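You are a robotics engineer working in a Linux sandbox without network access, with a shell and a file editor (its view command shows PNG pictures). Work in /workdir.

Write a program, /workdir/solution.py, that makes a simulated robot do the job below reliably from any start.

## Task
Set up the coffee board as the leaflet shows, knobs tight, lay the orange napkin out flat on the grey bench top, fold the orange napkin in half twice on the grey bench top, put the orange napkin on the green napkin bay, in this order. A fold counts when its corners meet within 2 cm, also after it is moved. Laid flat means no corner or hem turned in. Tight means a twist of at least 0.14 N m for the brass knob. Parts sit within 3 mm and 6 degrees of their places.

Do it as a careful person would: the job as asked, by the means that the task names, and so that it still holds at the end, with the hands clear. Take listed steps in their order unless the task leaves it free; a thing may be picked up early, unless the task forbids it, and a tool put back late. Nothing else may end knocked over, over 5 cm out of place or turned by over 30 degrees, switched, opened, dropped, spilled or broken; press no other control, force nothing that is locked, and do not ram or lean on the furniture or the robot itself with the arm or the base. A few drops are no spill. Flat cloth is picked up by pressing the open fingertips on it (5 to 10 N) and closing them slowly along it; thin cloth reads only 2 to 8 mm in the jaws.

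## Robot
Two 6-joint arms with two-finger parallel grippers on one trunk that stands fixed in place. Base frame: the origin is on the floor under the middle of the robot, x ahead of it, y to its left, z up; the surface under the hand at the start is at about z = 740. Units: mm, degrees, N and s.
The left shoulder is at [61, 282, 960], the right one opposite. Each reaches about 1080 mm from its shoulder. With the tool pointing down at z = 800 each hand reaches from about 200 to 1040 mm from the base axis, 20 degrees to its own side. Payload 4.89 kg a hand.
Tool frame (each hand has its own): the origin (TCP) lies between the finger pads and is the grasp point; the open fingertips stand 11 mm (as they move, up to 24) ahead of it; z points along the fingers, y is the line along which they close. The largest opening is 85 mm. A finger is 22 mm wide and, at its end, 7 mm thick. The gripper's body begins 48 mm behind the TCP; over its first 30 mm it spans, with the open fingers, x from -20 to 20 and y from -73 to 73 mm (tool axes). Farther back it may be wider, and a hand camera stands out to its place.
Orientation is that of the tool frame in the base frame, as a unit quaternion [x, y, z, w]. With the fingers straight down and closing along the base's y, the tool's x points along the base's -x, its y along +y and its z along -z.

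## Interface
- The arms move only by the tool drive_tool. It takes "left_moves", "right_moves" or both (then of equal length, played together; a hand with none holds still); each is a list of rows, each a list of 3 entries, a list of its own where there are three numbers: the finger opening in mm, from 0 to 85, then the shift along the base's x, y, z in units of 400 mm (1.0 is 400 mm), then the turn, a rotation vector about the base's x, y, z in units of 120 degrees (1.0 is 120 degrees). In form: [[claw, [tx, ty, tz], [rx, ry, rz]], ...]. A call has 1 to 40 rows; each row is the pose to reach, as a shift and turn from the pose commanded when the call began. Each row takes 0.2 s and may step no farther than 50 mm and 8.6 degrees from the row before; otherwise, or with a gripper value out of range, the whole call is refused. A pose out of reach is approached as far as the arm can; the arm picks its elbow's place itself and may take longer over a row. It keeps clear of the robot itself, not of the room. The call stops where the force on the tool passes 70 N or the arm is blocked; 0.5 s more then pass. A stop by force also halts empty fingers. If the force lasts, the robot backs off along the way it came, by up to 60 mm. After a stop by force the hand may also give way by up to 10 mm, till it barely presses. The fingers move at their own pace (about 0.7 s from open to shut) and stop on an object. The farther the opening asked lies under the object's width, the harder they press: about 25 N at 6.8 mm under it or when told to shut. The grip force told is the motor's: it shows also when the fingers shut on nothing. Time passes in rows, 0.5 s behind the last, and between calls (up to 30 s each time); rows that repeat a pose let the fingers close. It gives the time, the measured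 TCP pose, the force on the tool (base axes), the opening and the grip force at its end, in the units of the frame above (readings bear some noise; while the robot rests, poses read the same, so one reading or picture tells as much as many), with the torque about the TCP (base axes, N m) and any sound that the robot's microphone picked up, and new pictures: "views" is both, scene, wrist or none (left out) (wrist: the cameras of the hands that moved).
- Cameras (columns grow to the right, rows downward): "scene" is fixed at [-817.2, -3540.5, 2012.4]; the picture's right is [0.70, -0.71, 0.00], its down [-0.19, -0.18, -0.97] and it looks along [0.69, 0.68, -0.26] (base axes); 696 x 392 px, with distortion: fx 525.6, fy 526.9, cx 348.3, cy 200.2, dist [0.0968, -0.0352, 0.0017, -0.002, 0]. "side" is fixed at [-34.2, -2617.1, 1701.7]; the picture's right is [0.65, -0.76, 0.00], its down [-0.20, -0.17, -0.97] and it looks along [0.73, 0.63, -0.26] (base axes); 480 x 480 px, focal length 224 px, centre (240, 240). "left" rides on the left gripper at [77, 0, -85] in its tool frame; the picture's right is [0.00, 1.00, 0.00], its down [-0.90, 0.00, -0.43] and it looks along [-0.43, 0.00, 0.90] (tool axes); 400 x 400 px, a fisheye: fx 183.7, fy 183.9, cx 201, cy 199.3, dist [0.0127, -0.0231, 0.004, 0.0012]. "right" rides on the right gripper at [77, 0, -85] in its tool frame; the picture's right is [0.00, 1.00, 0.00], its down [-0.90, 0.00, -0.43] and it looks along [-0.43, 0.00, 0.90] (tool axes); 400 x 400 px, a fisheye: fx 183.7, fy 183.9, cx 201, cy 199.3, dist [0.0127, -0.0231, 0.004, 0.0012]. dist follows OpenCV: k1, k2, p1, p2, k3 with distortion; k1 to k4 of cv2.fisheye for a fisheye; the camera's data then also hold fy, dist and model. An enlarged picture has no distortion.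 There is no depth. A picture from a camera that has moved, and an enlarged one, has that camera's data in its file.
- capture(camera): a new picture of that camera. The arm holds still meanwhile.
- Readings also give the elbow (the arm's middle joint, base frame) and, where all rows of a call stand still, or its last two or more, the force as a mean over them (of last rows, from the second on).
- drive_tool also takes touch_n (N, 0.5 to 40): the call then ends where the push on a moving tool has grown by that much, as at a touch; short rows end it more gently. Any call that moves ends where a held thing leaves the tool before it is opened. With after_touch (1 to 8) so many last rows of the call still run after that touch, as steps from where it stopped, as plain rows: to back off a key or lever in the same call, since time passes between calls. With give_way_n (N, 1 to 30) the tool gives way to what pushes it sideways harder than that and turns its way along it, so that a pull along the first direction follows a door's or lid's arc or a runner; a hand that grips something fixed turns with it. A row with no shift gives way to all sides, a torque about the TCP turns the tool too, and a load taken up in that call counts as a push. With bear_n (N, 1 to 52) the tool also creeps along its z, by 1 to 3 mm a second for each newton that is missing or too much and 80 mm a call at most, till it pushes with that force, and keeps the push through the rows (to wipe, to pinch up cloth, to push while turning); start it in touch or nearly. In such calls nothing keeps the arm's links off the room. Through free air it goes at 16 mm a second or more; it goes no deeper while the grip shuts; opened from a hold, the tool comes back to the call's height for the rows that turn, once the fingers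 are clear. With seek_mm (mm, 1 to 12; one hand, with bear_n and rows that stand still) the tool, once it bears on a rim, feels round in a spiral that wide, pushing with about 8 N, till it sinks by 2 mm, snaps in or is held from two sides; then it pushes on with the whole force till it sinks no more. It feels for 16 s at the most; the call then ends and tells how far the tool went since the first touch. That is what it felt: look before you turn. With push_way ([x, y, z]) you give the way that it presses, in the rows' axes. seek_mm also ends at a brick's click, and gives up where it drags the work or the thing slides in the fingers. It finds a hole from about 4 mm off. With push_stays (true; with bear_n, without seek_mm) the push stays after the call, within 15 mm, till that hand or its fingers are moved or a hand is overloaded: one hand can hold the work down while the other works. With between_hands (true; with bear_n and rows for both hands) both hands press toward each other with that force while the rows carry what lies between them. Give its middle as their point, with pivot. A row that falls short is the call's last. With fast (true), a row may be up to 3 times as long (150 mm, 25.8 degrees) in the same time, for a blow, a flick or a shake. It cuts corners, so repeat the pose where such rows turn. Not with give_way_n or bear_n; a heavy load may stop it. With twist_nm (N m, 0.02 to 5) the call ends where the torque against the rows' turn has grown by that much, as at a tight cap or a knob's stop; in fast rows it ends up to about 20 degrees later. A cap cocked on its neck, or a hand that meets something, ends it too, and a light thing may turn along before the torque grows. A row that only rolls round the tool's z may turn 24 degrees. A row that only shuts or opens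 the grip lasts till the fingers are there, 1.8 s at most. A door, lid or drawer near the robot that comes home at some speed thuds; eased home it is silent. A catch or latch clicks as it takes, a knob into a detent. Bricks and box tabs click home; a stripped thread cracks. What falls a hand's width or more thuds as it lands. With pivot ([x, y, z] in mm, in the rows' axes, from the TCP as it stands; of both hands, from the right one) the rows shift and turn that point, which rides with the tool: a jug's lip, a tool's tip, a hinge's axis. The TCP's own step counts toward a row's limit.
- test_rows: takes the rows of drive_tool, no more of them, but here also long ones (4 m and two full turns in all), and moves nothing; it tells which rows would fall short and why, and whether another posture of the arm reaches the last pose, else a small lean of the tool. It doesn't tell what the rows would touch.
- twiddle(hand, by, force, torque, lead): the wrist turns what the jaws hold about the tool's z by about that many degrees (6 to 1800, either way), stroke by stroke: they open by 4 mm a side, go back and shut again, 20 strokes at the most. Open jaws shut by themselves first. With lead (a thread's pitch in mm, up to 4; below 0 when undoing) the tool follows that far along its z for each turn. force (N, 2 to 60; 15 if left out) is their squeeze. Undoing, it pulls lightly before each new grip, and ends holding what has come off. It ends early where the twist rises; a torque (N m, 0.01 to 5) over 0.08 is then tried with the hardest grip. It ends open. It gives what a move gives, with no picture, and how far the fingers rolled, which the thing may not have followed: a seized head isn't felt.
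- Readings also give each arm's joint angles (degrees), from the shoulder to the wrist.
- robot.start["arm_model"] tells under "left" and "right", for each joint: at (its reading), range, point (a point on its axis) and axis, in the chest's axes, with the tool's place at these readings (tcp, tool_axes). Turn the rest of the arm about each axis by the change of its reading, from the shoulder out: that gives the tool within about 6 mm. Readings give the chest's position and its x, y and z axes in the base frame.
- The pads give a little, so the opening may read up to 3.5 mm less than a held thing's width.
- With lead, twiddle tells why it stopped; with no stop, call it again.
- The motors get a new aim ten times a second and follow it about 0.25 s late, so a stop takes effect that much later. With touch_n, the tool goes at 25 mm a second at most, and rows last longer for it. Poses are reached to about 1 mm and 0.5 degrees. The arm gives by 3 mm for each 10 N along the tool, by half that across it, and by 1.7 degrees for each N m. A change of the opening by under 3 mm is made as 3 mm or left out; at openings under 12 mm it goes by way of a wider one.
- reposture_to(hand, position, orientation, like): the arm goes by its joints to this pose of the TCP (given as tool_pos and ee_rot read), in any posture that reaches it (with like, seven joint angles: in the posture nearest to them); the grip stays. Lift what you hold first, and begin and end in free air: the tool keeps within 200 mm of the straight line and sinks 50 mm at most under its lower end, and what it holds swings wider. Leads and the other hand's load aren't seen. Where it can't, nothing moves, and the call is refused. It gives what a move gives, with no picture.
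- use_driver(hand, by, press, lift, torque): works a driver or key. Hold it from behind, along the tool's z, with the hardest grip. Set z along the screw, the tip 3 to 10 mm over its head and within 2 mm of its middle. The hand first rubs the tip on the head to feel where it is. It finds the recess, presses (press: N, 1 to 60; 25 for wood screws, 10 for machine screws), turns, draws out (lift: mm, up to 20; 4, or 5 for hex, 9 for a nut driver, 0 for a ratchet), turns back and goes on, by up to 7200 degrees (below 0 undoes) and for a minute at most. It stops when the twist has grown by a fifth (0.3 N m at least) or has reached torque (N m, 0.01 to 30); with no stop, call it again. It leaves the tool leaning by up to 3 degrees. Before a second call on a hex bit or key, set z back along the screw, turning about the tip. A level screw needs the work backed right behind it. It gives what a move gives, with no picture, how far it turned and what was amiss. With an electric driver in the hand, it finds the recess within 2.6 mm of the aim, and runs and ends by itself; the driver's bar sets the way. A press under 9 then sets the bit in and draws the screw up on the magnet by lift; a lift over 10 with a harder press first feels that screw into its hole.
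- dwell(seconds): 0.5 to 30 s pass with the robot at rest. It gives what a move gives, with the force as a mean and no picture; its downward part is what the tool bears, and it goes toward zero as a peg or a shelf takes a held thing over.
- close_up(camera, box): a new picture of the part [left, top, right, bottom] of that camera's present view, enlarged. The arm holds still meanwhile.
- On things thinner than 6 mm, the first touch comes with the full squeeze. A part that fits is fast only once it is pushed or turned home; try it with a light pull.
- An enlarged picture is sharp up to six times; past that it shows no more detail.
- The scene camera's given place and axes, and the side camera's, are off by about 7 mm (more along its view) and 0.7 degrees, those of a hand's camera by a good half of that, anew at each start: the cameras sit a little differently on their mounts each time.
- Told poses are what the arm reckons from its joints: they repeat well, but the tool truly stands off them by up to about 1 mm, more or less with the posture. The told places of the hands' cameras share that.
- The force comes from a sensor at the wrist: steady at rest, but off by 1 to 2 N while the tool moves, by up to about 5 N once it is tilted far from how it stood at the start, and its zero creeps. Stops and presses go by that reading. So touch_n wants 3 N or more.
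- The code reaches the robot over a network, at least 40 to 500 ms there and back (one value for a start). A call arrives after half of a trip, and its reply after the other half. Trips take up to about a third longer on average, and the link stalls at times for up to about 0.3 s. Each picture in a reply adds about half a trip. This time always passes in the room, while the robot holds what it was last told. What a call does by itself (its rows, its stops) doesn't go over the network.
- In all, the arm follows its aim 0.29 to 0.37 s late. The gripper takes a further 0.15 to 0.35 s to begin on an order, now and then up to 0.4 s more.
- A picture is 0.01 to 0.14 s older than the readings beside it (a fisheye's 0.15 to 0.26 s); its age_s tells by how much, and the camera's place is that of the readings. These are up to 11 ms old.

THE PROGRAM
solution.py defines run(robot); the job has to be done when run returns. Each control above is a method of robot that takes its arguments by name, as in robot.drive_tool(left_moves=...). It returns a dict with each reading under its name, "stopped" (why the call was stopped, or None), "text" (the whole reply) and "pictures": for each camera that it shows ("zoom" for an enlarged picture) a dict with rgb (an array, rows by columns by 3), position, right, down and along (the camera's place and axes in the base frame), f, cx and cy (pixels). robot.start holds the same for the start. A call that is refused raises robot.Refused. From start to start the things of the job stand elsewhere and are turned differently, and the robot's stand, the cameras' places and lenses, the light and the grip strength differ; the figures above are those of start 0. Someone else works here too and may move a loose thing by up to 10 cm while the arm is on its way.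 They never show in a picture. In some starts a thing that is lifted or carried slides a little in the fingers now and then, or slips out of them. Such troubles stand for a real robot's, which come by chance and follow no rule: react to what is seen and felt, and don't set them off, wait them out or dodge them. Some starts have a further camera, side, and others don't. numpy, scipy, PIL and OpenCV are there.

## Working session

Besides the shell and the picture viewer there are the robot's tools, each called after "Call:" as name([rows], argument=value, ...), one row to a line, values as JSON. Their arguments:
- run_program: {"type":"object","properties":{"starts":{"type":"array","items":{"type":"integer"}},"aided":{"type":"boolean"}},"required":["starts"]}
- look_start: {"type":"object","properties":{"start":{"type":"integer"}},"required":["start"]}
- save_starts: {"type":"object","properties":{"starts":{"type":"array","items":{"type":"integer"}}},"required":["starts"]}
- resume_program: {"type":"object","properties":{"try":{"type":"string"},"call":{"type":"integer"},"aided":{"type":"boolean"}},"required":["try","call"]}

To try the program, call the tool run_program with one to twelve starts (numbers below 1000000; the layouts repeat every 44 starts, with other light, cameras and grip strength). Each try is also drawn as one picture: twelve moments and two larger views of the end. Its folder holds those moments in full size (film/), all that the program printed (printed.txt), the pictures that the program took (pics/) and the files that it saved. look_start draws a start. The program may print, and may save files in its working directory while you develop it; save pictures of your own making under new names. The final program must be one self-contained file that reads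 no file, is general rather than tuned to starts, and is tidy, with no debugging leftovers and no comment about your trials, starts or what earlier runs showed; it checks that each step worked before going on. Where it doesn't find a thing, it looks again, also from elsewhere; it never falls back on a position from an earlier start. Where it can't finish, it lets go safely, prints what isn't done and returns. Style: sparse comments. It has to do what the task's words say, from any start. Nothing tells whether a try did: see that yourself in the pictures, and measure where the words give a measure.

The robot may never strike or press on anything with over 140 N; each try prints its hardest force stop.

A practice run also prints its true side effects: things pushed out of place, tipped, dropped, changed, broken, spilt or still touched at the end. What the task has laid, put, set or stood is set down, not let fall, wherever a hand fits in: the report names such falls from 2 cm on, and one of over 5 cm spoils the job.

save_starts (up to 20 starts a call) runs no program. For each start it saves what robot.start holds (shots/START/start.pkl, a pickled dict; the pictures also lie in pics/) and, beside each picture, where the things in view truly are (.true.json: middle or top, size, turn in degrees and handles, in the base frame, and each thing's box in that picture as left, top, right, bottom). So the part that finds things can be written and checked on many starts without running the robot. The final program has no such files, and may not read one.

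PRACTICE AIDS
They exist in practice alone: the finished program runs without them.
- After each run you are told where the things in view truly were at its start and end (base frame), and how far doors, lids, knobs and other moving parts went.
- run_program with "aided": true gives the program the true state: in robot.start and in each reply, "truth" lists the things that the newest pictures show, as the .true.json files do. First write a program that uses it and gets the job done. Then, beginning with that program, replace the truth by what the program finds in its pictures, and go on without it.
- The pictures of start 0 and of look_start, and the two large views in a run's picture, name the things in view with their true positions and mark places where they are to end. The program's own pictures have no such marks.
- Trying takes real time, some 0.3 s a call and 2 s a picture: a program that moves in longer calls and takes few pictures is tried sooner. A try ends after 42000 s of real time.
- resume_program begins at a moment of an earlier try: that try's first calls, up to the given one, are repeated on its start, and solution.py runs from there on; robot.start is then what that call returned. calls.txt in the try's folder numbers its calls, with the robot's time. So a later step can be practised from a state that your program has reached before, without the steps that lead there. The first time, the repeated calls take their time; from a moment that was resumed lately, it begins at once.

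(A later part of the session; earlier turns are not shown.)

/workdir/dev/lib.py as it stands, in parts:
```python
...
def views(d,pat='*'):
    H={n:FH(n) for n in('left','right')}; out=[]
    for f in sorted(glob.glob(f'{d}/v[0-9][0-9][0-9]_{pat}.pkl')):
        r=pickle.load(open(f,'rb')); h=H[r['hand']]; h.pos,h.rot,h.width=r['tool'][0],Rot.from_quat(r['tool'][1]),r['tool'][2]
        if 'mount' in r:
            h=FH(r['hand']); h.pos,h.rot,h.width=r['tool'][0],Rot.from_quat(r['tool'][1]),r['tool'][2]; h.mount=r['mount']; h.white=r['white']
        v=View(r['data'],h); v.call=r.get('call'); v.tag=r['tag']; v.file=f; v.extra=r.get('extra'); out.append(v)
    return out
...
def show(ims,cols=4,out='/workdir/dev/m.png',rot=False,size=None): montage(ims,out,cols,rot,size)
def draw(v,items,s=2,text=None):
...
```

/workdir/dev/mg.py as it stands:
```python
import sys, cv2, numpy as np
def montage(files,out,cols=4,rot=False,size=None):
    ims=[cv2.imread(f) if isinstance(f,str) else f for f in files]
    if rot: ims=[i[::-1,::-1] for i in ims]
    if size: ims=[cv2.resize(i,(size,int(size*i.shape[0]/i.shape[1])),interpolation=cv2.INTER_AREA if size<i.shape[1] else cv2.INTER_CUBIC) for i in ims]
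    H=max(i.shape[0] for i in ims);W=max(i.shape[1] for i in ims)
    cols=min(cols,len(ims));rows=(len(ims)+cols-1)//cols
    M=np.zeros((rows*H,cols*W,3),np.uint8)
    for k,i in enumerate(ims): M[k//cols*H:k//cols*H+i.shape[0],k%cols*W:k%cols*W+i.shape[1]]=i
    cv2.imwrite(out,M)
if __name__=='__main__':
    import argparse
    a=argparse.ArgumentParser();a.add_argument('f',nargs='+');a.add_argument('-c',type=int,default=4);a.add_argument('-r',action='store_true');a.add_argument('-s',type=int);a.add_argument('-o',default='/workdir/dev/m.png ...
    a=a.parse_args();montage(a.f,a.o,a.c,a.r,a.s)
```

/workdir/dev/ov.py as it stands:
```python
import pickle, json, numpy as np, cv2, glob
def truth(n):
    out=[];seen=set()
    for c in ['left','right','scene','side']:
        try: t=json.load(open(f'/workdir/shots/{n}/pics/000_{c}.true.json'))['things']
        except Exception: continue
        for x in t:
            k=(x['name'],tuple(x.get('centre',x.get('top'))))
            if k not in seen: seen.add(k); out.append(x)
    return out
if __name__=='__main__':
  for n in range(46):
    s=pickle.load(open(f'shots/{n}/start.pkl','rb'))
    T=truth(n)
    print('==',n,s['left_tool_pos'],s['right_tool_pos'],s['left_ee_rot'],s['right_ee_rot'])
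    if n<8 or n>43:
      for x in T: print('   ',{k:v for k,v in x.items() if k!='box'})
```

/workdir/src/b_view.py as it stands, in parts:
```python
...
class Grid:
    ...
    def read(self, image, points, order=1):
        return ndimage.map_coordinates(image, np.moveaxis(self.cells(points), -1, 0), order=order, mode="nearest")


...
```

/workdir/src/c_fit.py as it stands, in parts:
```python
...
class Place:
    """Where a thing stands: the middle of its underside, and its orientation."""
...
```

Call:
run_program(starts=[95,96,97,98,99,100,101,102,103,104,105,106], aided=true)

```text
start 95: the program ran to its end; ended at 1686 s after 693 calls; force stops 0; side effects: none; picture: runs/064_start95/film.png
truly, at the start (base frame, mm): coffee board middle [715.0, 449.0, 753.0], turned -91.0 degrees; stand bridge middle [758.0, 123.0, 745.0], turned 104.0 degrees; coffee dripper middle [477.0, 368.0, 771.0], turned 162.0 degrees; stand post middle [814.0, -12.0, 811.0], turned -88.0 degrees; stand post middle [816.0, -68.0, 811.0], turned -88.0 degrees; mesh filter middle [525.0, 483.0, 762.0], turned -9.0 degrees; enamel mug middle [530.0, 600.0, 770.0], turned -117.0 degrees; sugar pot middle [651.0, 734.0, 760.0], turned -152.0 degrees; milk pot middle [561.0, 196.0, 767.0], turned 151.0 degrees; small water glass middle [551.0, 268.0, 771.0], turned 158.0 degrees; sugar pot lid middle [500.0, 731.0, 752.0], turned 154.0 degrees; brass knob middle [820.0, -280.0, 748.0], turned -71.0 degrees; brass knob middle [757.0, -45.0, 748.0], turned -76.0 degrees; orange napkin middle [590.0, 62.0, 754.0], its own corners [[681.0, 166.0, 743.0], [679.0, 96.0, 741.0], [477.0, 5.0, 750.0], [578.0, 81.0, 783.0]], 31% lying open; grey bench top top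 [780.0, 250.0, 740.0], turned -90.0 degrees; green napkin bay top [718.0, 547.0, 748.0], turned -91.0 degrees
truly, at the end (base frame, mm): coffee board middle [716.0, 449.0, 753.0], turned -91.0 degrees; stand bridge middle [762.0, 355.0, 863.0], turned -91.0 degrees; coffee dripper middle [761.0, 355.0, 887.0], turned 132.0 degrees; stand post middle [763.0, 412.0, 813.0], turned -3.0 degrees; stand post middle [760.0, 298.0, 813.0], turned -94.0 degrees; mesh filter middle [762.0, 356.0, 898.0], turned -26.0 degrees; enamel mug middle [751.0, 356.0, 778.0], turned -92.0 degrees; sugar pot middle [656.0, 419.0, 768.0], turned 162.0 degrees; milk pot middle [656.0, 354.0, 775.0], turned 165.0 degrees; small water glass middle [654.0, 292.0, 779.0], turned -143.0 degrees; sugar pot lid middle [656.0, 419.0, 793.0], turned 77.0 degrees; brass knob middle [760.0, 298.0, 876.0], turned -136.0 degrees; brass knob middle [763.0, 412.0, 876.0], turned -125.0 degrees; orange napkin middle [720.0, 544.0, 751.0], its own corners [[660.0, 610.0, 754.0], [655.0, 608.0, 749.0], [659.0, 608.0, 751.0], [659.0, 613.0, 753.0]], 26% lying open; grey bench top top [780.0, 250.0, 740.0], turned -90.0 degrees; green napkin bay top [718.0, 547.0, 748.0], turned -91.0 degrees

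start 96: the program ran to its end; ended at 1400 s after 530 calls; force stops 0; side effects: none; picture: runs/064_start96/film.png
truly, at the start (base frame, mm): coffee board middle [703.0, 230.0, 753.0], turned -87.0 degrees; stand bridge middle [757.0, -122.0, 745.0], turned -94.0 degrees; coffee dripper middle [538.0, 152.0, 771.0], turned -180.0 degrees; stand post middle [890.0, -180.0, 811.0], turned -63.0 degrees; stand post middle [915.0, -230.0, 811.0], turned -63.0 degrees; mesh filter middle [454.0, 305.0, 762.0], turned 121.0 degrees; enamel mug middle [508.0, 436.0, 770.0], turned -13.0 degrees; sugar pot middle [491.0, 536.0, 760.0], turned -105.0 degrees; milk pot middle [552.0, 292.0, 767.0], turned 85.0 degrees; small water glass middle [536.0, -12.0, 771.0], turned 103.0 degrees; sugar pot lid middle [616.0, 488.0, 752.0], turned -82.0 degrees; brass knob middle [670.0, -219.0, 748.0], turned 24.0 degrees; brass knob middle [824.0, -288.0, 748.0], turned 6.0 degrees; orange napkin middle [580.0, -154.0, 756.0], its own corners [[656.0, -38.0, 742.0], [657.0, -133.0, 741.0], [478.0, -232.0, 759.0], [560.0, -151.0, 758.0]], 29% lying open; grey bench top top [780.0, 50.0, 740.0], turned -90.0 degrees; green napkin bay top [699.0, 328.0, 748.0], turned -87.0 degrees
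truly, at the end (base frame, mm): coffee board middle [703.0, 229.0, 753.0], turned -88.0 degrees; stand bridge middle [756.0, 138.0, 863.0], turned 92.0 degrees; coffee dripper middle [755.0, 138.0, 887.0], turned -177.0 degrees; stand post middle [753.0, 196.0, 813.0], turned 1.0 degrees; stand post middle [758.0, 81.0, 813.0], turned -90.0 degrees; mesh filter middle [755.0, 140.0, 898.0], turned 79.0 degrees; enamel mug middle [745.0, 138.0, 778.0], turned -87.0 degrees; sugar pot middle [646.0, 195.0, 768.0], turned -147.0 degrees; milk pot middle [649.0, 130.0, 775.0], turned 133.0 degrees; small water glass middle [652.0, 68.0, 779.0], turned -92.0 degrees; sugar pot lid middle [646.0, 196.0, 793.0], turned -155.0 degrees; brass knob middle [753.0, 196.0, 876.0], turned 40.0 degrees; brass knob middle [758.0, 81.0, 876.0], turned -23.0 degrees; orange napkin middle [705.0, 320.0, 751.0], its own corners [[643.0, 391.0, 751.0], [652.0, 386.0, 752.0], [643.0, 385.0, 749.0], [642.0, 387.0, 750.0]], 26% lying open; grey bench top top [780.0, 50.0, 740.0], turned -90.0 degrees; green napkin bay top [699.0, 327.0, 748.0], turned -88.0 degrees

start 97: the program ran to its end; ended at 1545 s after 587 calls; force stops 0; side effects: none; picture: runs/064_start97/film.png
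truly, at the start (base frame, mm): coffee board middle [761.0, 381.0, 753.0], turned -93.0 degrees; stand bridge middle [817.0, 42.0, 745.0], turned -50.0 degrees; coffee dripper middle [569.0, 243.0, 771.0], turned -86.0 degrees; stand post middle [793.0, -101.0, 811.0], turned -99.0 degrees; stand post middle [785.0, -156.0, 811.0], turned -99.0 degrees; mesh filter middle [561.0, 399.0, 762.0], turned 110.0 degrees; enamel mug middle [649.0, 650.0, 770.0], turned -83.0 degrees; sugar pot middle [523.0, 502.0, 760.0], turned 10.0 degrees; milk pot middle [583.0, 87.0, 767.0], turned -117.0 degrees; small water glass middle [699.0, 121.0, 771.0], turned 93.0 degrees; sugar pot lid middle [602.0, 528.0, 752.0], turned 165.0 degrees; brass knob middle [950.0, -21.0, 748.0], turned -76.0 degrees; brass knob middle [878.0, -173.0, 748.0], turned 176.0 degrees; orange napkin middle [600.0, -72.0, 756.0], its own corners [[712.0, 2.0, 748.0], [683.0, -68.0, 741.0], [486.0, -125.0, 741.0], [489.0, -23.0, 742.0]], 31% lying open; grey bench top top [830.0, 150.0, 740.0], turned -90.0 degrees; green napkin bay top [766.0, 479.0, 748.0], turned -93.0 degrees
truly, at the end (base frame, mm): coffee board middle [761.0, 381.0, 753.0], turned -93.0 degrees; stand bridge middle [804.0, 287.0, 863.0], turned 88.0 degrees; coffee dripper middle [804.0, 286.0, 887.0], turned -89.0 degrees; stand post middle [807.0, 344.0, 813.0], turned 177.0 degrees; stand post middle [802.0, 229.0, 813.0], turned -95.0 degrees; mesh filter middle [804.0, 286.0, 898.0], turned 123.0 degrees; enamel mug middle [794.0, 287.0, 778.0], turned -93.0 degrees; sugar pot middle [701.0, 351.0, 768.0], turned -53.0 degrees; milk pot middle [698.0, 288.0, 775.0], turned -29.0 degrees; small water glass middle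 [695.0, 226.0, 779.0], turned 75.0 degrees; sugar pot lid middle [701.0, 351.0, 793.0], turned 89.0 degrees; brass knob middle [807.0, 344.0, 876.0], turned -114.0 degrees; brass knob middle [802.0, 229.0, 876.0], turned -176.0 degrees; orange napkin middle [766.0, 475.0, 751.0], its own corners [[708.0, 544.0, 753.0], [707.0, 543.0, 749.0], [705.0, 541.0, 749.0], [709.0, 544.0, 753.0]], 27% lying open; grey bench top top [830.0, 150.0, 740.0], turned -90.0 degrees; green napkin bay top [766.0, 479.0, 748.0], turned -93.0 degrees

start 98: the program ran to its end; ended at 1901 s after 707 calls; force stops 0; side effects: none; picture: runs/064_start98/film.png
truly, at the start (base frame, mm): coffee board middle [754.0, 394.0, 753.0], turned -92.0 degrees; stand bridge middle [782.0, 101.0, 745.0], turned -86.0 degrees; coffee dripper middle [586.0, 330.0, 771.0], turned -5.0 degrees; stand post middle [926.0, -51.0, 811.0], turned -63.0 degrees; stand post middle [951.0, -101.0, 811.0], turned -63.0 degrees; mesh filter middle [535.0, 428.0, 762.0], turned -7.0 degrees; enamel mug middle [574.0, 525.0, 770.0], turned -90.0 degrees; sugar pot middle [613.0, 639.0, 760.0], turned -99.0 degrees; milk pot middle [625.0, 136.0, 767.0], turned 81.0 degrees; small water glass middle [597.0, 238.0, 771.0], turned -3.0 degrees; sugar pot lid middle [509.0, 624.0, 752.0], turned -162.0 degrees; brass knob middle [727.0, -193.0, 748.0], turned 119.0 degrees; brass knob middle [729.0, -290.0, 748.0], turned -62.0 degrees; orange napkin middle [602.0, -31.0, 753.0], its own corners [[674.0, 78.0, 741.0], [687.0, 9.0, 741.0], [512.0, -97.0, 741.0], [474.0, -17.0, 741.0]], 37% lying open; grey bench top top [830.0, 200.0, 740.0], turned -90.0 degrees; green napkin bay top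 [757.0, 492.0, 748.0], turned -92.0 degrees
truly, at the end (base frame, mm): coffee board middle [754.0, 395.0, 753.0], turned -92.0 degrees; stand bridge middle [799.0, 301.0, 863.0], turned -92.0 degrees; coffee dripper middle [800.0, 301.0, 887.0], turned 53.0 degrees; stand post middle [801.0, 359.0, 813.0], turned -3.0 degrees; stand post middle [798.0, 244.0, 813.0], turned -94.0 degrees; mesh filter middle [798.0, 301.0, 898.0], turned 57.0 degrees; enamel mug middle [789.0, 301.0, 778.0], turned -89.0 degrees; sugar pot middle [694.0, 365.0, 768.0], turned -130.0 degrees; milk pot middle [692.0, 301.0, 775.0], turned 171.0 degrees; small water glass middle [692.0, 239.0, 779.0], turned 56.0 degrees; sugar pot lid middle [694.0, 365.0, 793.0], turned 122.0 degrees; brass knob middle [798.0, 244.0, 876.0], turned 151.0 degrees; brass knob middle [801.0, 359.0, 876.0], turned -75.0 degrees; orange napkin middle [752.0, 494.0, 751.0], its own corners [[696.0, 561.0, 753.0], [701.0, 563.0, 758.0], [703.0, 563.0, 759.0], [694.0, 564.0, 754.0]], 26% lying open; grey bench top top [830.0, 200.0, 740.0], turned -90.0 degrees; green napkin bay top [757.0, 493.0, 748.0], turned -92.0 degrees

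start 99: the program ran to its end; ended at 1457 s after 599 calls; force stops 0; side effects: none; picture: runs/064_start99/film.png
truly, at the start (base frame, mm): coffee board middle [710.0, 403.0, 753.0], turned -92.0 degrees; stand bridge middle [789.0, -297.0, 745.0], turned -67.0 degrees; coffee dripper middle [494.0, 313.0, 771.0], turned 4.0 degrees; stand post middle [875.0, -75.0, 811.0], turned -75.0 degrees; stand post middle [889.0, -129.0, 811.0], turned -75.0 degrees; mesh filter middle [532.0, 417.0, 762.0], turned -110.0 degrees; enamel mug middle [517.0, 558.0, 770.0], turned 144.0 degrees; sugar pot middle [578.0, 654.0, 760.0], turned 146.0 degrees; milk pot middle [482.0, 159.0, 767.0], turned -42.0 degrees; small water glass middle [560.0, 229.0, 771.0], turned -94.0 degrees; sugar pot lid middle [557.0, 745.0, 752.0], turned 114.0 degrees; brass knob middle [766.0, 54.0, 748.0], turned 0.0 degrees; brass knob middle [632.0, -79.0, 748.0], turned -6.0 degrees; orange napkin middle [561.0, -20.0, 757.0], its own corners [[672.0, 48.0, 741.0], [658.0, -9.0, 741.0], [432.0, -57.0, 741.0], [542.0, -39.0, 767.0]], 27% lying open; grey bench top top [780.0, 200.0, 740.0], turned -90.0 degrees; green napkin bay top [714.0, 500.0, 748.0], turned -92.0 degrees
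truly, at the end (base frame, mm): coffee board middle [711.0, 402.0, 753.0], turned -92.0 degrees; stand bridge middle [756.0, 308.0, 863.0], turned 88.0 degrees; coffee dripper middle [755.0, 308.0, 887.0], turned 77.0 degrees; stand post middle [757.0, 366.0, 813.0], turned -3.0 degrees; stand post middle [754.0, 251.0, 813.0], turned -94.0 degrees; mesh filter middle [755.0, 308.0, 898.0], turned -113.0 degrees; enamel mug middle [745.0, 309.0, 778.0], turned -92.0 degrees; sugar pot middle [652.0, 373.0, 768.0], turned 144.0 degrees; milk pot middle [649.0, 308.0, 775.0], turned -13.0 degrees; small water glass middle [647.0, 246.0, 779.0], turned -37.0 degrees; sugar pot lid middle [652.0, 373.0, 793.0], turned 37.0 degrees; brass knob middle [757.0, 366.0, 876.0], turned 6.0 degrees; brass knob middle [754.0, 251.0, 876.0], turned 48.0 degrees; orange napkin middle [715.0, 503.0, 751.0], its own corners [[671.0, 565.0, 749.0], [657.0, 570.0, 749.0], [654.0, 568.0, 749.0], [653.0, 563.0, 757.0]], 26% lying open; grey bench top top [780.0, 200.0, 740.0], turned -90.0 degrees; green napkin bay top [714.0, 500.0, 748.0], turned -92.0 degrees

start 100: the program ran to its end; ended at 1820 s after 656 calls; force stops 0; side effects: none; picture: runs/064_start100/film.png
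truly, at the start (base frame, mm): coffee board middle [772.0, 205.0, 753.0], turned -91.0 degrees; stand bridge middle [820.0, -139.0, 745.0], turned -94.0 degrees; coffee dripper middle [534.0, 46.0, 771.0], turned -97.0 degrees; stand post middle [756.0, -257.0, 811.0], turned -94.0 degrees; stand post middle [752.0, -313.0, 811.0], turned -94.0 degrees; mesh filter middle [584.0, 253.0, 762.0], turned 43.0 degrees; enamel mug middle [664.0, 514.0, 770.0], turned -66.0 degrees; sugar pot middle [593.0, 391.0, 760.0], turned 53.0 degrees; milk pot middle [622.0, 27.0, 767.0], turned -154.0 degrees; small water glass middle [556.0, -110.0, 771.0], turned -96.0 degrees; sugar pot lid middle [523.0, 487.0, 752.0], turned 157.0 degrees; brass knob middle [863.0, -424.0, 748.0], turned -99.0 degrees; brass knob middle [712.0, -395.0, 748.0], turned 100.0 degrees; orange napkin middle [657.0, -128.0, 756.0], its own corners [[752.0, -42.0, 741.0], [737.0, -99.0, 740.0], [572.0, -187.0, 741.0], [578.0, -107.0, 773.0]], 30% lying open; grey bench top top [830.0, 0.0, 740.0], turned -90.0 degrees; green napkin bay top [774.0, 303.0, 748.0], turned -91.0 degrees
truly, at the end (base frame, mm): coffee board middle [772.0, 205.0, 753.0], turned -91.0 degrees; stand bridge middle [819.0, 111.0, 863.0], turned -91.0 degrees; coffee dripper middle [818.0, 110.0, 887.0], turned -98.0 degrees; stand post middle [819.0, 169.0, 813.0], turned -3.0 degrees; stand post middle [817.0, 54.0, 813.0], turned -94.0 degrees; mesh filter middle [819.0, 112.0, 898.0], turned 104.0 degrees; enamel mug middle [808.0, 112.0, 778.0], turned -91.0 degrees; sugar pot middle [714.0, 176.0, 768.0], turned 8.0 degrees; milk pot middle [712.0, 110.0, 775.0], turned -111.0 degrees; small water glass middle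 [711.0, 49.0, 779.0], turned -8.0 degrees; sugar pot lid middle [714.0, 176.0, 793.0], turned 81.0 degrees; brass knob middle [819.0, 169.0, 876.0], turned -134.0 degrees; brass knob middle [817.0, 54.0, 876.0], turned 45.0 degrees; orange napkin middle [779.0, 298.0, 751.0], its own corners [[718.0, 365.0, 749.0], [718.0, 362.0, 759.0], [719.0, 368.0, 752.0], [719.0, 366.0, 749.0]], 26% lying open; grey bench top top [830.0, 0.0, 740.0], turned -90.0 degrees; green napkin bay top [774.0, 303.0, 748.0], turned -91.0 degrees

start 101: the program ran to its end; ended at 76 s after 37 calls; force stops 0; side effects: none; picture: runs/064_start101/film.png
truly, at the start (base frame, mm): coffee board middle [723.0, 221.0, 753.0], turned -91.0 degrees; stand bridge middle [681.0, -344.0, 745.0], turned 160.0 degrees; coffee dripper middle [522.0, 182.0, 771.0], turned 121.0 degrees; stand post middle [743.0, -103.0, 811.0], turned -77.0 degrees; stand post middle [755.0, -157.0, 811.0], turned -77.0 degrees; mesh filter middle [493.0, 298.0, 762.0], turned 100.0 degrees; enamel mug middle [647.0, 526.0, 770.0], turned -3.0 degrees; sugar pot middle [501.0, 568.0, 760.0], turned 156.0 degrees; milk pot middle [488.0, -26.0, 767.0], turned -93.0 degrees; small water glass middle [474.0, 84.0, 771.0], turned -152.0 degrees; sugar pot lid middle [553.0, 434.0, 752.0], turned 155.0 degrees; brass knob middle [937.0, -157.0, 748.0], turned -53.0 degrees; brass knob middle [884.0, -297.0, 748.0], turned -86.0 degrees; orange napkin middle [600.0, -207.0, 755.0], its own corners [[675.0, -86.0, 741.0], [683.0, -169.0, 742.0], [504.0, -300.0, 744.0], [578.0, -212.0, 748.0]], 30% lying open; grey bench top top [780.0, 50.0, 740.0], turned -90.0 degrees; green napkin bay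 top [725.0, 319.0, 748.0], turned -91.0 degrees
truly, at the end (base frame, mm): coffee board middle [723.0, 221.0, 753.0], turned -91.0 degrees; stand bridge middle [681.0, -344.0, 745.0], turned 160.0 degrees; coffee dripper middle [522.0, 182.0, 771.0], turned 121.0 degrees; stand post middle [743.0, -103.0, 811.0], turned -77.0 degrees; stand post middle [755.0, -157.0, 811.0], turned -77.0 degrees; mesh filter middle [493.0, 298.0, 762.0], turned 100.0 degrees; enamel mug middle [647.0, 526.0, 770.0], turned -3.0 degrees; sugar pot middle [501.0, 568.0, 760.0], turned 156.0 degrees; milk pot middle [488.0, -26.0, 767.0], turned -93.0 degrees; small water glass middle [474.0, 84.0, 771.0], turned -152.0 degrees; sugar pot lid middle [553.0, 434.0, 752.0], turned 155.0 degrees; brass knob middle [937.0, -157.0, 748.0], turned -53.0 degrees; brass knob middle [884.0, -297.0, 748.0], turned -86.0 degrees; orange napkin middle [600.0, -207.0, 755.0], its own corners [[675.0, -86.0, 741.0], [683.0, -169.0, 742.0], [504.0, -300.0, 744.0], [578.0, -212.0, 748.0]], 30% lying open; grey bench top top [780.0, 50.0, 740.0], turned -90.0 degrees; green napkin bay top [725.0, 319.0, 748.0], turned -91.0 degrees
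Not done: setting up the coffee board; laying the napkin flat, folding it and putting it on its bay (the left camera could not be checked against the board).

start 102: the program ran to its end; ended at 1599 s after 598 calls; force stops 0; side effects: none; picture: runs/064_start102/film.png
truly, at the start (base frame, mm): coffee board middle [711.0, 326.0, 753.0], turned -88.0 degrees; stand bridge middle [773.0, -14.0, 745.0], turned -78.0 degrees; coffee dripper middle [510.0, 279.0, 771.0], turned -92.0 degrees; stand post middle [871.0, -95.0, 811.0], turned -71.0 degrees; stand post middle [890.0, -148.0, 811.0], turned -71.0 degrees; mesh filter middle [525.0, 381.0, 762.0], turned -90.0 degrees; enamel mug middle [459.0, 515.0, 770.0], turned -49.0 degrees; sugar pot middle [548.0, 466.0, 760.0], turned -83.0 degrees; milk pot middle [464.0, 108.0, 767.0], turned -75.0 degrees; small water glass middle [535.0, 92.0, 771.0], turned -33.0 degrees; sugar pot lid middle [694.0, 578.0, 752.0], turned -44.0 degrees; brass knob middle [732.0, -182.0, 748.0], turned -176.0 degrees; brass knob middle [918.0, -213.0, 748.0], turned -46.0 degrees; orange napkin middle [599.0, -18.0, 761.0], its own corners [[682.0, 62.0, 747.0], [681.0, 25.0, 741.0], [481.0, -59.0, 744.0], [604.0, -19.0, 785.0]], 25% lying open; grey bench top top [780.0, 150.0, 740.0], turned -90.0 degrees; green napkin bay top [708.0, 424.0, 748.0], turned -88.0 degrees
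truly, at the end (base frame, mm): coffee board middle [711.0, 326.0, 753.0], turned -88.0 degrees; stand bridge middle [762.0, 234.0, 863.0], turned -88.0 degrees; coffee dripper middle [762.0, 234.0, 887.0], turned -150.0 degrees; stand post middle [760.0, 292.0, 813.0], turned 0.0 degrees; stand post middle [764.0, 178.0, 813.0], turned -91.0 degrees; mesh filter middle [762.0, 235.0, 898.0], turned 137.0 degrees; enamel mug middle [751.0, 234.0, 778.0], turned -89.0 degrees; sugar pot middle [653.0, 292.0, 768.0], turned -127.0 degrees; milk pot middle [656.0, 228.0, 775.0], turned -13.0 degrees; small water glass middle [657.0, 166.0, 779.0], turned 59.0 degrees; sugar pot lid middle [653.0, 292.0, 793.0], turned -43.0 degrees; brass knob middle [764.0, 178.0, 876.0], turned -109.0 degrees; brass knob middle [760.0, 292.0, 876.0], turned -98.0 degrees; orange napkin middle [703.0, 421.0, 752.0], its own corners [[653.0, 486.0, 749.0], [646.0, 479.0, 761.0], [645.0, 486.0, 751.0], [649.0, 488.0, 749.0]], 25% lying open; grey bench top top [780.0, 150.0, 740.0], turned -90.0 degrees; green napkin bay top [708.0, 424.0, 748.0], turned -88.0 degrees

start 103: the program ran to its end; ended at 1742 s after 646 calls; force stops 0; side effects: none; picture: runs/064_start103/film.png
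truly, at the start (base frame, mm): coffee board middle [766.0, 414.0, 753.0], turned -90.0 degrees; stand bridge middle [789.0, 120.0, 745.0], turned -77.0 degrees; coffee dripper middle [567.0, 402.0, 771.0], turned -37.0 degrees; stand post middle [869.0, -22.0, 811.0], turned -101.0 degrees; stand post middle [858.0, -77.0, 811.0], turned -101.0 degrees; mesh filter middle [704.0, 812.0, 762.0], turned -7.0 degrees; enamel mug middle [554.0, 517.0, 770.0], turned 115.0 degrees; sugar pot middle [595.0, 643.0, 760.0], turned -115.0 degrees; milk pot middle [563.0, 210.0, 767.0], turned -90.0 degrees; small water glass middle [528.0, 145.0, 771.0], turned 153.0 degrees; sugar pot lid middle [610.0, 806.0, 752.0], turned -33.0 degrees; brass knob middle [791.0, -84.0, 748.0], turned -161.0 degrees; brass knob middle [969.0, -79.0, 748.0], turned 8.0 degrees; orange napkin middle [617.0, 22.0, 755.0], its own corners [[697.0, 132.0, 741.0], [711.0, 57.0, 745.0], [524.0, -33.0, 741.0], [579.0, 49.0, 766.0]], 28% lying open; grey bench top top [830.0, 250.0, 740.0], turned -90.0 degrees; green napkin bay top [765.0, 512.0, 748.0], turned -90.0 degrees
truly, at the end (base frame, mm): coffee board middle [766.0, 414.0, 753.0], turned -90.0 degrees; stand bridge middle [814.0, 321.0, 863.0], turned -90.0 degrees; coffee dripper middle [814.0, 322.0, 887.0], turned -38.0 degrees; stand post middle [814.0, 379.0, 813.0], turned 0.0 degrees; stand post middle [815.0, 264.0, 813.0], turned -92.0 degrees; mesh filter middle [815.0, 322.0, 898.0], turned 68.0 degrees; enamel mug middle [803.0, 322.0, 778.0], turned -89.0 degrees; sugar pot middle [708.0, 382.0, 768.0], turned -159.0 degrees; milk pot middle [708.0, 317.0, 775.0], turned -104.0 degrees; small water glass middle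 [708.0, 255.0, 779.0], turned -117.0 degrees; sugar pot lid middle [708.0, 382.0, 793.0], turned -108.0 degrees; brass knob middle [814.0, 379.0, 876.0], turned -159.0 degrees; brass knob middle [815.0, 264.0, 876.0], turned 16.0 degrees; orange napkin middle [763.0, 507.0, 751.0], its own corners [[708.0, 578.0, 750.0], [717.0, 567.0, 751.0], [715.0, 578.0, 760.0], [707.0, 578.0, 749.0]], 26% lying open; grey bench top top [830.0, 250.0, 740.0], turned -90.0 degrees; green napkin bay top [765.0, 512.0, 748.0], turned -90.0 degrees

start 104: the program ran to its end; ended at 314 s after 200 calls; force stops 0; side effects: none; picture: runs/064_start104/film.png
truly, at the start (base frame, mm): coffee board middle [718.0, 345.0, 753.0], turned -91.0 degrees; stand bridge middle [771.0, 47.0, 745.0], turned -80.0 degrees; coffee dripper middle [551.0, 266.0, 771.0], turned -167.0 degrees; stand post middle [792.0, -110.0, 811.0], turned -103.0 degrees; stand post middle [779.0, -164.0, 811.0], turned -103.0 degrees; mesh filter middle [520.0, 375.0, 762.0], turned -90.0 degrees; enamel mug middle [491.0, 459.0, 770.0], turned 87.0 degrees; sugar pot middle [537.0, 563.0, 760.0], turned -169.0 degrees; milk pot middle [478.0, 161.0, 767.0], turned -76.0 degrees; small water glass middle [566.0, 159.0, 771.0], turned 138.0 degrees; sugar pot lid middle [525.0, 634.0, 752.0], turned 2.0 degrees; brass knob middle [599.0, -212.0, 748.0], turned 13.0 degrees; brass knob middle [756.0, -386.0, 748.0], turned -131.0 degrees; orange napkin middle [553.0, -49.0, 755.0], its own corners [[596.0, 81.0, 741.0], [623.0, 33.0, 741.0], [481.0, -154.0, 748.0], [534.0, -31.0, 760.0]], 30% lying open; grey bench top top [780.0, 150.0, 740.0], turned -90.0 degrees; green napkin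 bay top [720.0, 443.0, 748.0], turned -91.0 degrees
truly, at the end (base frame, mm): coffee board middle [718.0, 345.0, 753.0], turned -91.0 degrees; stand bridge middle [769.0, 251.0, 879.0], turned 91.0 degrees; coffee dripper middle [551.0, 266.0, 771.0], turned -167.0 degrees; stand post middle [765.0, 309.0, 813.0], turned 178.0 degrees; stand post middle [763.0, 194.0, 813.0], turned -91.0 degrees; mesh filter middle [520.0, 375.0, 762.0], turned -90.0 degrees; enamel mug middle [753.0, 252.0, 778.0], turned -92.0 degrees; sugar pot middle [537.0, 563.0, 760.0], turned -169.0 degrees; milk pot middle [478.0, 161.0, 767.0], turned -76.0 degrees; small water glass middle [566.0, 159.0, 771.0], turned 138.0 degrees; sugar pot lid middle [525.0, 634.0, 752.0], turned 2.0 degrees; brass knob middle [599.0, -212.0, 748.0], turned 13.0 degrees; brass knob middle [756.0, -386.0, 748.0], turned -131.0 degrees; orange napkin middle [553.0, -49.0, 755.0], its own corners [[596.0, 81.0, 741.0], [623.0, 33.0, 741.0], [481.0, -154.0, 748.0], [534.0, -31.0, 760.0]], 30% lying open; grey bench top top [780.0, 150.0, 740.0], turned -90.0 degrees; green napkin bay top [720.0, 443.0, 748.0], turned -91.0 degrees
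Not done: setting up the coffee board; laying the napkin flat, folding it and putting it on its bay (the bridge is not to be found on the bench).

start 105: the program ran to its end; ended at 1491 s after 611 calls; force stops 0; side effects: none; picture: runs/064_start105/film.png
truly, at the start (base frame, mm): coffee board middle [698.0, 369.0, 753.0], turned -87.0 degrees; stand bridge middle [764.0, 25.0, 745.0], turned -109.0 degrees; coffee dripper middle [492.0, 318.0, 771.0], turned -140.0 degrees; stand post middle [637.0, -83.0, 811.0], turned -80.0 degrees; stand post middle [648.0, -138.0, 811.0], turned -80.0 degrees; mesh filter middle [507.0, 435.0, 762.0], turned -76.0 degrees; enamel mug middle [501.0, 547.0, 770.0], turned -77.0 degrees; sugar pot middle [555.0, 675.0, 760.0], turned 82.0 degrees; milk pot middle [489.0, 212.0, 767.0], turned -125.0 degrees; small water glass middle [511.0, 125.0, 771.0], turned 4.0 degrees; sugar pot lid middle [479.0, 637.0, 752.0], turned -26.0 degrees; brass knob middle [729.0, -133.0, 748.0], turned -125.0 degrees; brass knob middle [904.0, 23.0, 748.0], turned -21.0 degrees; orange napkin middle [564.0, -4.0, 758.0], its own corners [[666.0, 82.0, 750.0], [651.0, 15.0, 743.0], [462.0, -53.0, 742.0], [553.0, 35.0, 752.0]], 27% lying open; grey bench top top [780.0, 200.0, 740.0], turned -90.0 degrees; green napkin bay top [693.0, 467.0, 748.0], turned -87.0 degrees
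truly, at the end (base frame, mm): coffee board middle [698.0, 369.0, 753.0], turned -87.0 degrees; stand bridge middle [751.0, 279.0, 863.0], turned 93.0 degrees; coffee dripper middle [751.0, 279.0, 887.0], turned 178.0 degrees; stand post middle [748.0, 337.0, 813.0], turned 2.0 degrees; stand post middle [754.0, 222.0, 813.0], turned -90.0 degrees; mesh filter middle [751.0, 279.0, 898.0], turned -162.0 degrees; enamel mug middle [740.0, 278.0, 778.0], turned -87.0 degrees; sugar pot middle [641.0, 335.0, 768.0], turned 26.0 degrees; milk pot middle [644.0, 270.0, 775.0], turned -30.0 degrees; small water glass middle [649.0, 208.0, 779.0], turned 112.0 degrees; sugar pot lid middle [641.0, 335.0, 793.0], turned -99.0 degrees; brass knob middle [754.0, 222.0, 876.0], turned -85.0 degrees; brass knob middle [748.0, 337.0, 876.0], turned 16.0 degrees; orange napkin middle [693.0, 467.0, 751.0], its own corners [[627.0, 530.0, 749.0], [630.0, 533.0, 750.0], [633.0, 532.0, 751.0], [632.0, 531.0, 752.0]], 26% lying open; grey bench top top [780.0, 200.0, 740.0], turned -90.0 degrees; green napkin bay top [693.0, 467.0, 748.0], turned -87.0 degrees

start 106: the program ran to its end; ended at 1616 s after 577 calls; force stops 0; side effects: none; picture: runs/064_start106/film.png
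truly, at the start (base frame, mm): coffee board middle [702.0, 273.0, 753.0], turned -92.0 degrees; stand bridge middle [778.0, -58.0, 745.0], turned -74.0 degrees; coffee dripper middle [480.0, 211.0, 771.0], turned -81.0 degrees; stand post middle [887.0, -139.0, 811.0], turned -94.0 degrees; stand post middle [883.0, -194.0, 811.0], turned -94.0 degrees; mesh filter middle [490.0, 313.0, 762.0], turned 177.0 degrees; enamel mug middle [538.0, 416.0, 770.0], turned 157.0 degrees; sugar pot middle [591.0, 572.0, 760.0], turned 47.0 degrees; milk pot middle [492.0, 9.0, 767.0], turned -77.0 degrees; small water glass middle [535.0, 90.0, 771.0], turned 38.0 degrees; sugar pot lid middle [496.0, 545.0, 752.0], turned -80.0 degrees; brass knob middle [699.0, -274.0, 748.0], turned -136.0 degrees; brass knob middle [726.0, -416.0, 748.0], turned -128.0 degrees; orange napkin middle [615.0, -65.0, 756.0], its own corners [[711.0, 20.0, 741.0], [697.0, -45.0, 747.0], [512.0, -111.0, 741.0], [579.0, -64.0, 764.0]], 28% lying open; grey bench top top [780.0, 100.0, 740.0], turned -90.0 degrees; green napkin bay top [705.0, 371.0, 748.0], turned -92.0 degrees
truly, at the end (base frame, mm): coffee board middle [702.0, 273.0, 753.0], turned -92.0 degrees; stand bridge middle [746.0, 180.0, 863.0], turned 89.0 degrees; coffee dripper middle [747.0, 180.0, 887.0], turned -142.0 degrees; stand post middle [748.0, 237.0, 813.0], turned 178.0 degrees; stand post middle [745.0, 122.0, 813.0], turned -94.0 degrees; mesh filter middle [747.0, 180.0, 898.0], turned 145.0 degrees; enamel mug middle [735.0, 179.0, 778.0], turned -92.0 degrees; sugar pot middle [642.0, 243.0, 768.0], turned -1.0 degrees; milk pot middle [640.0, 179.0, 775.0], turned -84.0 degrees; small water glass middle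 [638.0, 118.0, 779.0], turned 111.0 degrees; sugar pot lid middle [642.0, 243.0, 793.0], turned -157.0 degrees; brass knob middle [745.0, 122.0, 876.0], turned -161.0 degrees; brass knob middle [748.0, 237.0, 876.0], turned -125.0 degrees; orange napkin middle [708.0, 366.0, 751.0], its own corners [[644.0, 432.0, 749.0], [647.0, 426.0, 760.0], [648.0, 433.0, 757.0], [645.0, 428.0, 750.0]], 26% lying open; grey bench top top [780.0, 100.0, 740.0], turned -90.0 degrees; green napkin bay top [705.0, 371.0, 748.0], turned -92.0 degrees
```

```bash
cd /workdir; python3 dev/fs.py runs/064_* | cut -c1-330; cat runs/064_start101/log.txt | cut -c1-200; grep -n -A22 "route bridge" runs/064_start104/log.txt | cut -c1-220 | head -50
```

```text
064/100 F1 [2,1,4][-3,0,0] | sc [1,-4,0][2,4,3] | pl 37:-1,2 -14,10 -8,4 | F2 11:0,3 2,5 -2,4,10 | sc 8:-3,0 -5,3 -5,0 | bay 11:0,1 0,3 0,-3,10
064/101 
064/102 F1 [4,-3,1][-1,1,0] | sc [-1,-2,0][3,5,3] | pl 35:1,1 -1,-3 -9,6 | F2 14:2,2 0,0,14 4,6 | sc 10:-1,4 -3,3,6 -5,5,7 | bay 16:-4,2 -7,-7,12 -8,0
064/103 F1 [-4,-12,10][2,-3,0] | sc [3,2,0][-15,3,3] | pl 35:-2,-2 -18,-5 -1,-6 | F2 15:-1,-2 -11,-6 -1,-2,12 | sc 14:0,-4 3,-10,-7 0,0 | bay 15:-1,0 9,-11 7,0,10
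064/104 
064/105 F1 [1,-3,1][0,-1,1] | sc [0,0,1][4,1,1] | pl 34:1,1 -13,4 -5,0 | F2 3:1,1 2,0 1,2 | sc 6:-2,3 -2,3 -4,2 | bay 7:4,4 6,2 6,2
064/106 F1 [0,4,5][-5,-4,0] | sc [5,-4,0][-4,2,3] | pl 35:-6,4 -8,1 -10,6 | F2 11:-4,4 -3,4,10 3,5,6 | sc 8:-4,-2 -5,0 -3,4 | bay 13:1,-4 3,-6,11 4,1,8
064/95 F1 [-8,5,1][-5,1,19] | sc [-2,-3,17][7,10,6] | pl 33:1,-2 3,-8 -8,4 | F2 9:2,-2 8,-3 7,1 | sc 11:2,4 0,7,6 1,9,7 | bay 8:4,0 5,2 4,5
064/96 F1 [-8,0,0][8,-1,1] | sc [3,9,8][0,10,2] | pl 36:2,9 -2,0 -8,12 | F2 14:1,8 2,4 6,12 | sc 16:-8,2 -4,3 -12,6,8 | bay 10:-1,2 9,1 0,6
064/97 F1 [5,-6,0][-1,-3,1] | sc [-2,1,0][8,6,4] | pl 34:2,-1 -16,7 -5,-2 | F2 9:2,0 4,2,6 6,-2,7 | sc 12:2,6 -1,8,6 2,9,7 | bay 6:2,2 3,3 4,3
064/98 F1 [-6,9,0][2,2,0] | sc [8,5,2][2,-2,1] | pl 33:2,-2 -17,5 -4,-2 | F2 6:2,-2 1,-1 2,-2 | sc 5:1,2 1,2 2,4 | bay 10:-2,3 4,2 6,2,6
064/99 F1 [4,-4,8][7,-4,0] | sc [3,4,3][2,8,0] | pl 35:0,6 -12,12 -4,6 | F2 16:2,8 1,11 -4,9,13 | sc 13:-10,3 -12,3 -11,1 | bay 20:-14,6 -17,4 -18,-2,8
   check board [714.25 210.6  740.  ] -90.3 0.76 1.0
   check leaflet [842.41 -59.32 740.  ] -100.7 0.5 1.0
missing []
calibrated left [-4.31 -0.41  7.31  0.08  0.1   0.69] [716.98 211.9  740.  ] -90.85 [0.96 0.24 0.07 0.13 0.98 0.14]
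calibrated left [-2.13 -1.88  6.33  0.08  0.11  0.61] [715.1 214.  740. ] -90.78 [0.97 0.07 0.09 0.23 0.97 0.1 ]
TROUBLE Trouble('the left camera could not be checked against the board')
61:route bridge left [-79.61   0.  ] [88.96  0.  ]  [763.83 251.24 858.  ] 0
62-   check bridge [770.38  47.19 740.  ] 100.4 0.95 0.63
63- seen bridge [770.38  47.19 740.  ] moved [-0.33  0.32  0.  ] [err [-0.6, 0.2, 0.0] yaw 0.4 truetilt 0]
64- gripped bridge 67.9 [0.12 0.21 0.05] [0.8 0.  0.2] 28.4
65- trouble a move was stopped: stopped in row 4 (left hand): the held thing left the tool; the commanded pose is now the measured one 58.0 [764.3 251.5 928.7] [{'name': 'stand bridge', 'centre': [770.0, 251.0, 879.0], '
66-   check bridge [762.41 251.84 858.  ] -90.7 0.26 0.0
67-   check bridge [762.94 250.84 858.  ] -92.2 0.25 0.0
68-   check bridge [760.02 256.31 858.  ] -91.4 0.27 0.0
69:route bridge left [88.96  0.  ] [88.96  0.  ]  [763.83 251.24 858.  ] 0
70-   check bridge [770.61 251.93 858.  ] -88.7 0.24 0.5
71-refind bridge
72-   check bridge [845.69 194.7  740.  ] 14.1 0.19 0.75
73-   check bridge [842.6  251.41 740.  ] 167.4 0.19 0.62
74-   stray [838. 439. 749.]
75-   poses [838. 439. 749.] [(0.28, 3, 65)] flipped 0.0 colour 0.0
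76-   check bridge [847.66 244.32 740.  ] 0.8 0.23 0.19
77-   check bridge [831.57 250.09 740.  ] 107.9 0.16 0.6
78-   check bridge [835.96 212.39 740.  ] 74.6 0.14 0.47
79-   check bridge [835.45 249.86 740.  ] 175.9 0.27 0.47
80-   check bridge [871.3   45.34 740.  ] 17.5 0.17 0.5
81-   check bridge [831.57 343.31 740.  ] 81.7 0.2 0.78
82-   check bridge [832.02 311.81 740.  ] 97.4 0.17 0.81
83-   stray [ 488. -106.  749.]
84-   poses [ 488. -106.  749.] [(0.28, 9, -97)] flipped 0.0 colour 0.4
85-   check bridge [848.44 223.19 740.  ] 106.8 0.22 0.5
86-   check bridge [842.27 199.63 740.  ] 11.7 0.26 0.39
87-   check bridge [830.   124.24 740.  ] 102.5 0.2 0.81
88-   check bridge [834.75 152.05 740.  ] 88.8 0.16 0.47
89-   check bridge [855.35 123.41 740.  ] 2.8 0.24 0.43
90-   check bridge [837.94 441.98 740.  ] 98.2 0.28 0.53
91-   check bridge [831.36 424.87 740.  ] 100.9 0.26 0.75
```

```bash
cd /workdir && grep -n " trouble" runs/064_start104/log.txt | cut -c150-700; cat > dev/t30.py <<'E'
exec(open('/workdir/dev/lib.py').read())
ims=[]
for v in views('runs/064_start104','bridge')[1:6]:
    pl=Place(v.extra[0],Rot.from_quat(v.extra[1]))
    ims.append(draw(v,[],1,os.path.basename(v.file)+f' {pl.lean:.1f}'))
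show(ims,5,size=320)
E
python3 dev/t30.py; grep -h " trouble" runs/064_*/log.txt | cut -c1-200; grep -B3 -A3 "left the tool" runs/064_start104/trace.txt | cut -c1-200
```

```text
1.5 928.7] [{'name': 'stand bridge', 'centre': [770.0, 251.0, 879.0], 'size': [140.0, 68.0, 10.0], 'yaw': 91.0, 'tilt': 40, 'foot_top_z': [853.0, 905.0]}]
 trouble a move was stopped: stopped in row 4 (left hand): the held thing left the tool; the commanded pose is now the measured one 58.0 [764.3 251.5 928.7] [{'name': 'stand bridge', 'centre': [770.0,
 trouble a move was stopped: stopped in row 5 (right hand): the held thing left the tool; the commanded pose is now the measured one 60.0 [ 741.7 -297.5  832.1] [{'name': 'stand bridge', 'centre': [77
134 t=227.5 rt=244 drive_tool {} left [770.5, 47.4, 758.6] w=67.9 F=[0.8, 0.0, 0.2]  ['head pan, tilt: [7.2, 46.4]']
135 t=228.8 rt=245 drive_tool {} left [770.1, 47.3, 786.2] w=67.9 F=[0.7, 0.3, -0.9]  ['head pan, tilt: [7.2, 46.4]']
136 t=234.1 rt=252 drive_tool {} left [764.4, 241.8, 928.1] w=67.9 F=[0.5, -0.4, -0.5]  ['head pan, tilt: [7.2, 46.4]']
137 t=235.2 rt=253 drive_tool {} left [764.3, 251.5, 928.7] w=58.0 F=[0.8, 0.0, -0.1] STOP:stopped in row 4 (left hand): the held thing left the tool; the commanded pose is now the measured one ['head
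138 t=236.7 rt=255 drive_tool {} left [764.3, 251.6, 928.6] w=82.1 F=[0.9, -0.3, 0.0]  ['head pan, tilt: [7.2, 46.4]']
139 t=238.6 rt=257 drive_tool {} left [764.5, 251.5, 969.4] w=85.3 F=[0.8, -0.2, 0.1]  ['head pan, tilt: [7.2, 46.4]']
140 t=238.6 rt=257 close_up {'camera': 'left', 'box': [134, 115, 262, 243]}  
```

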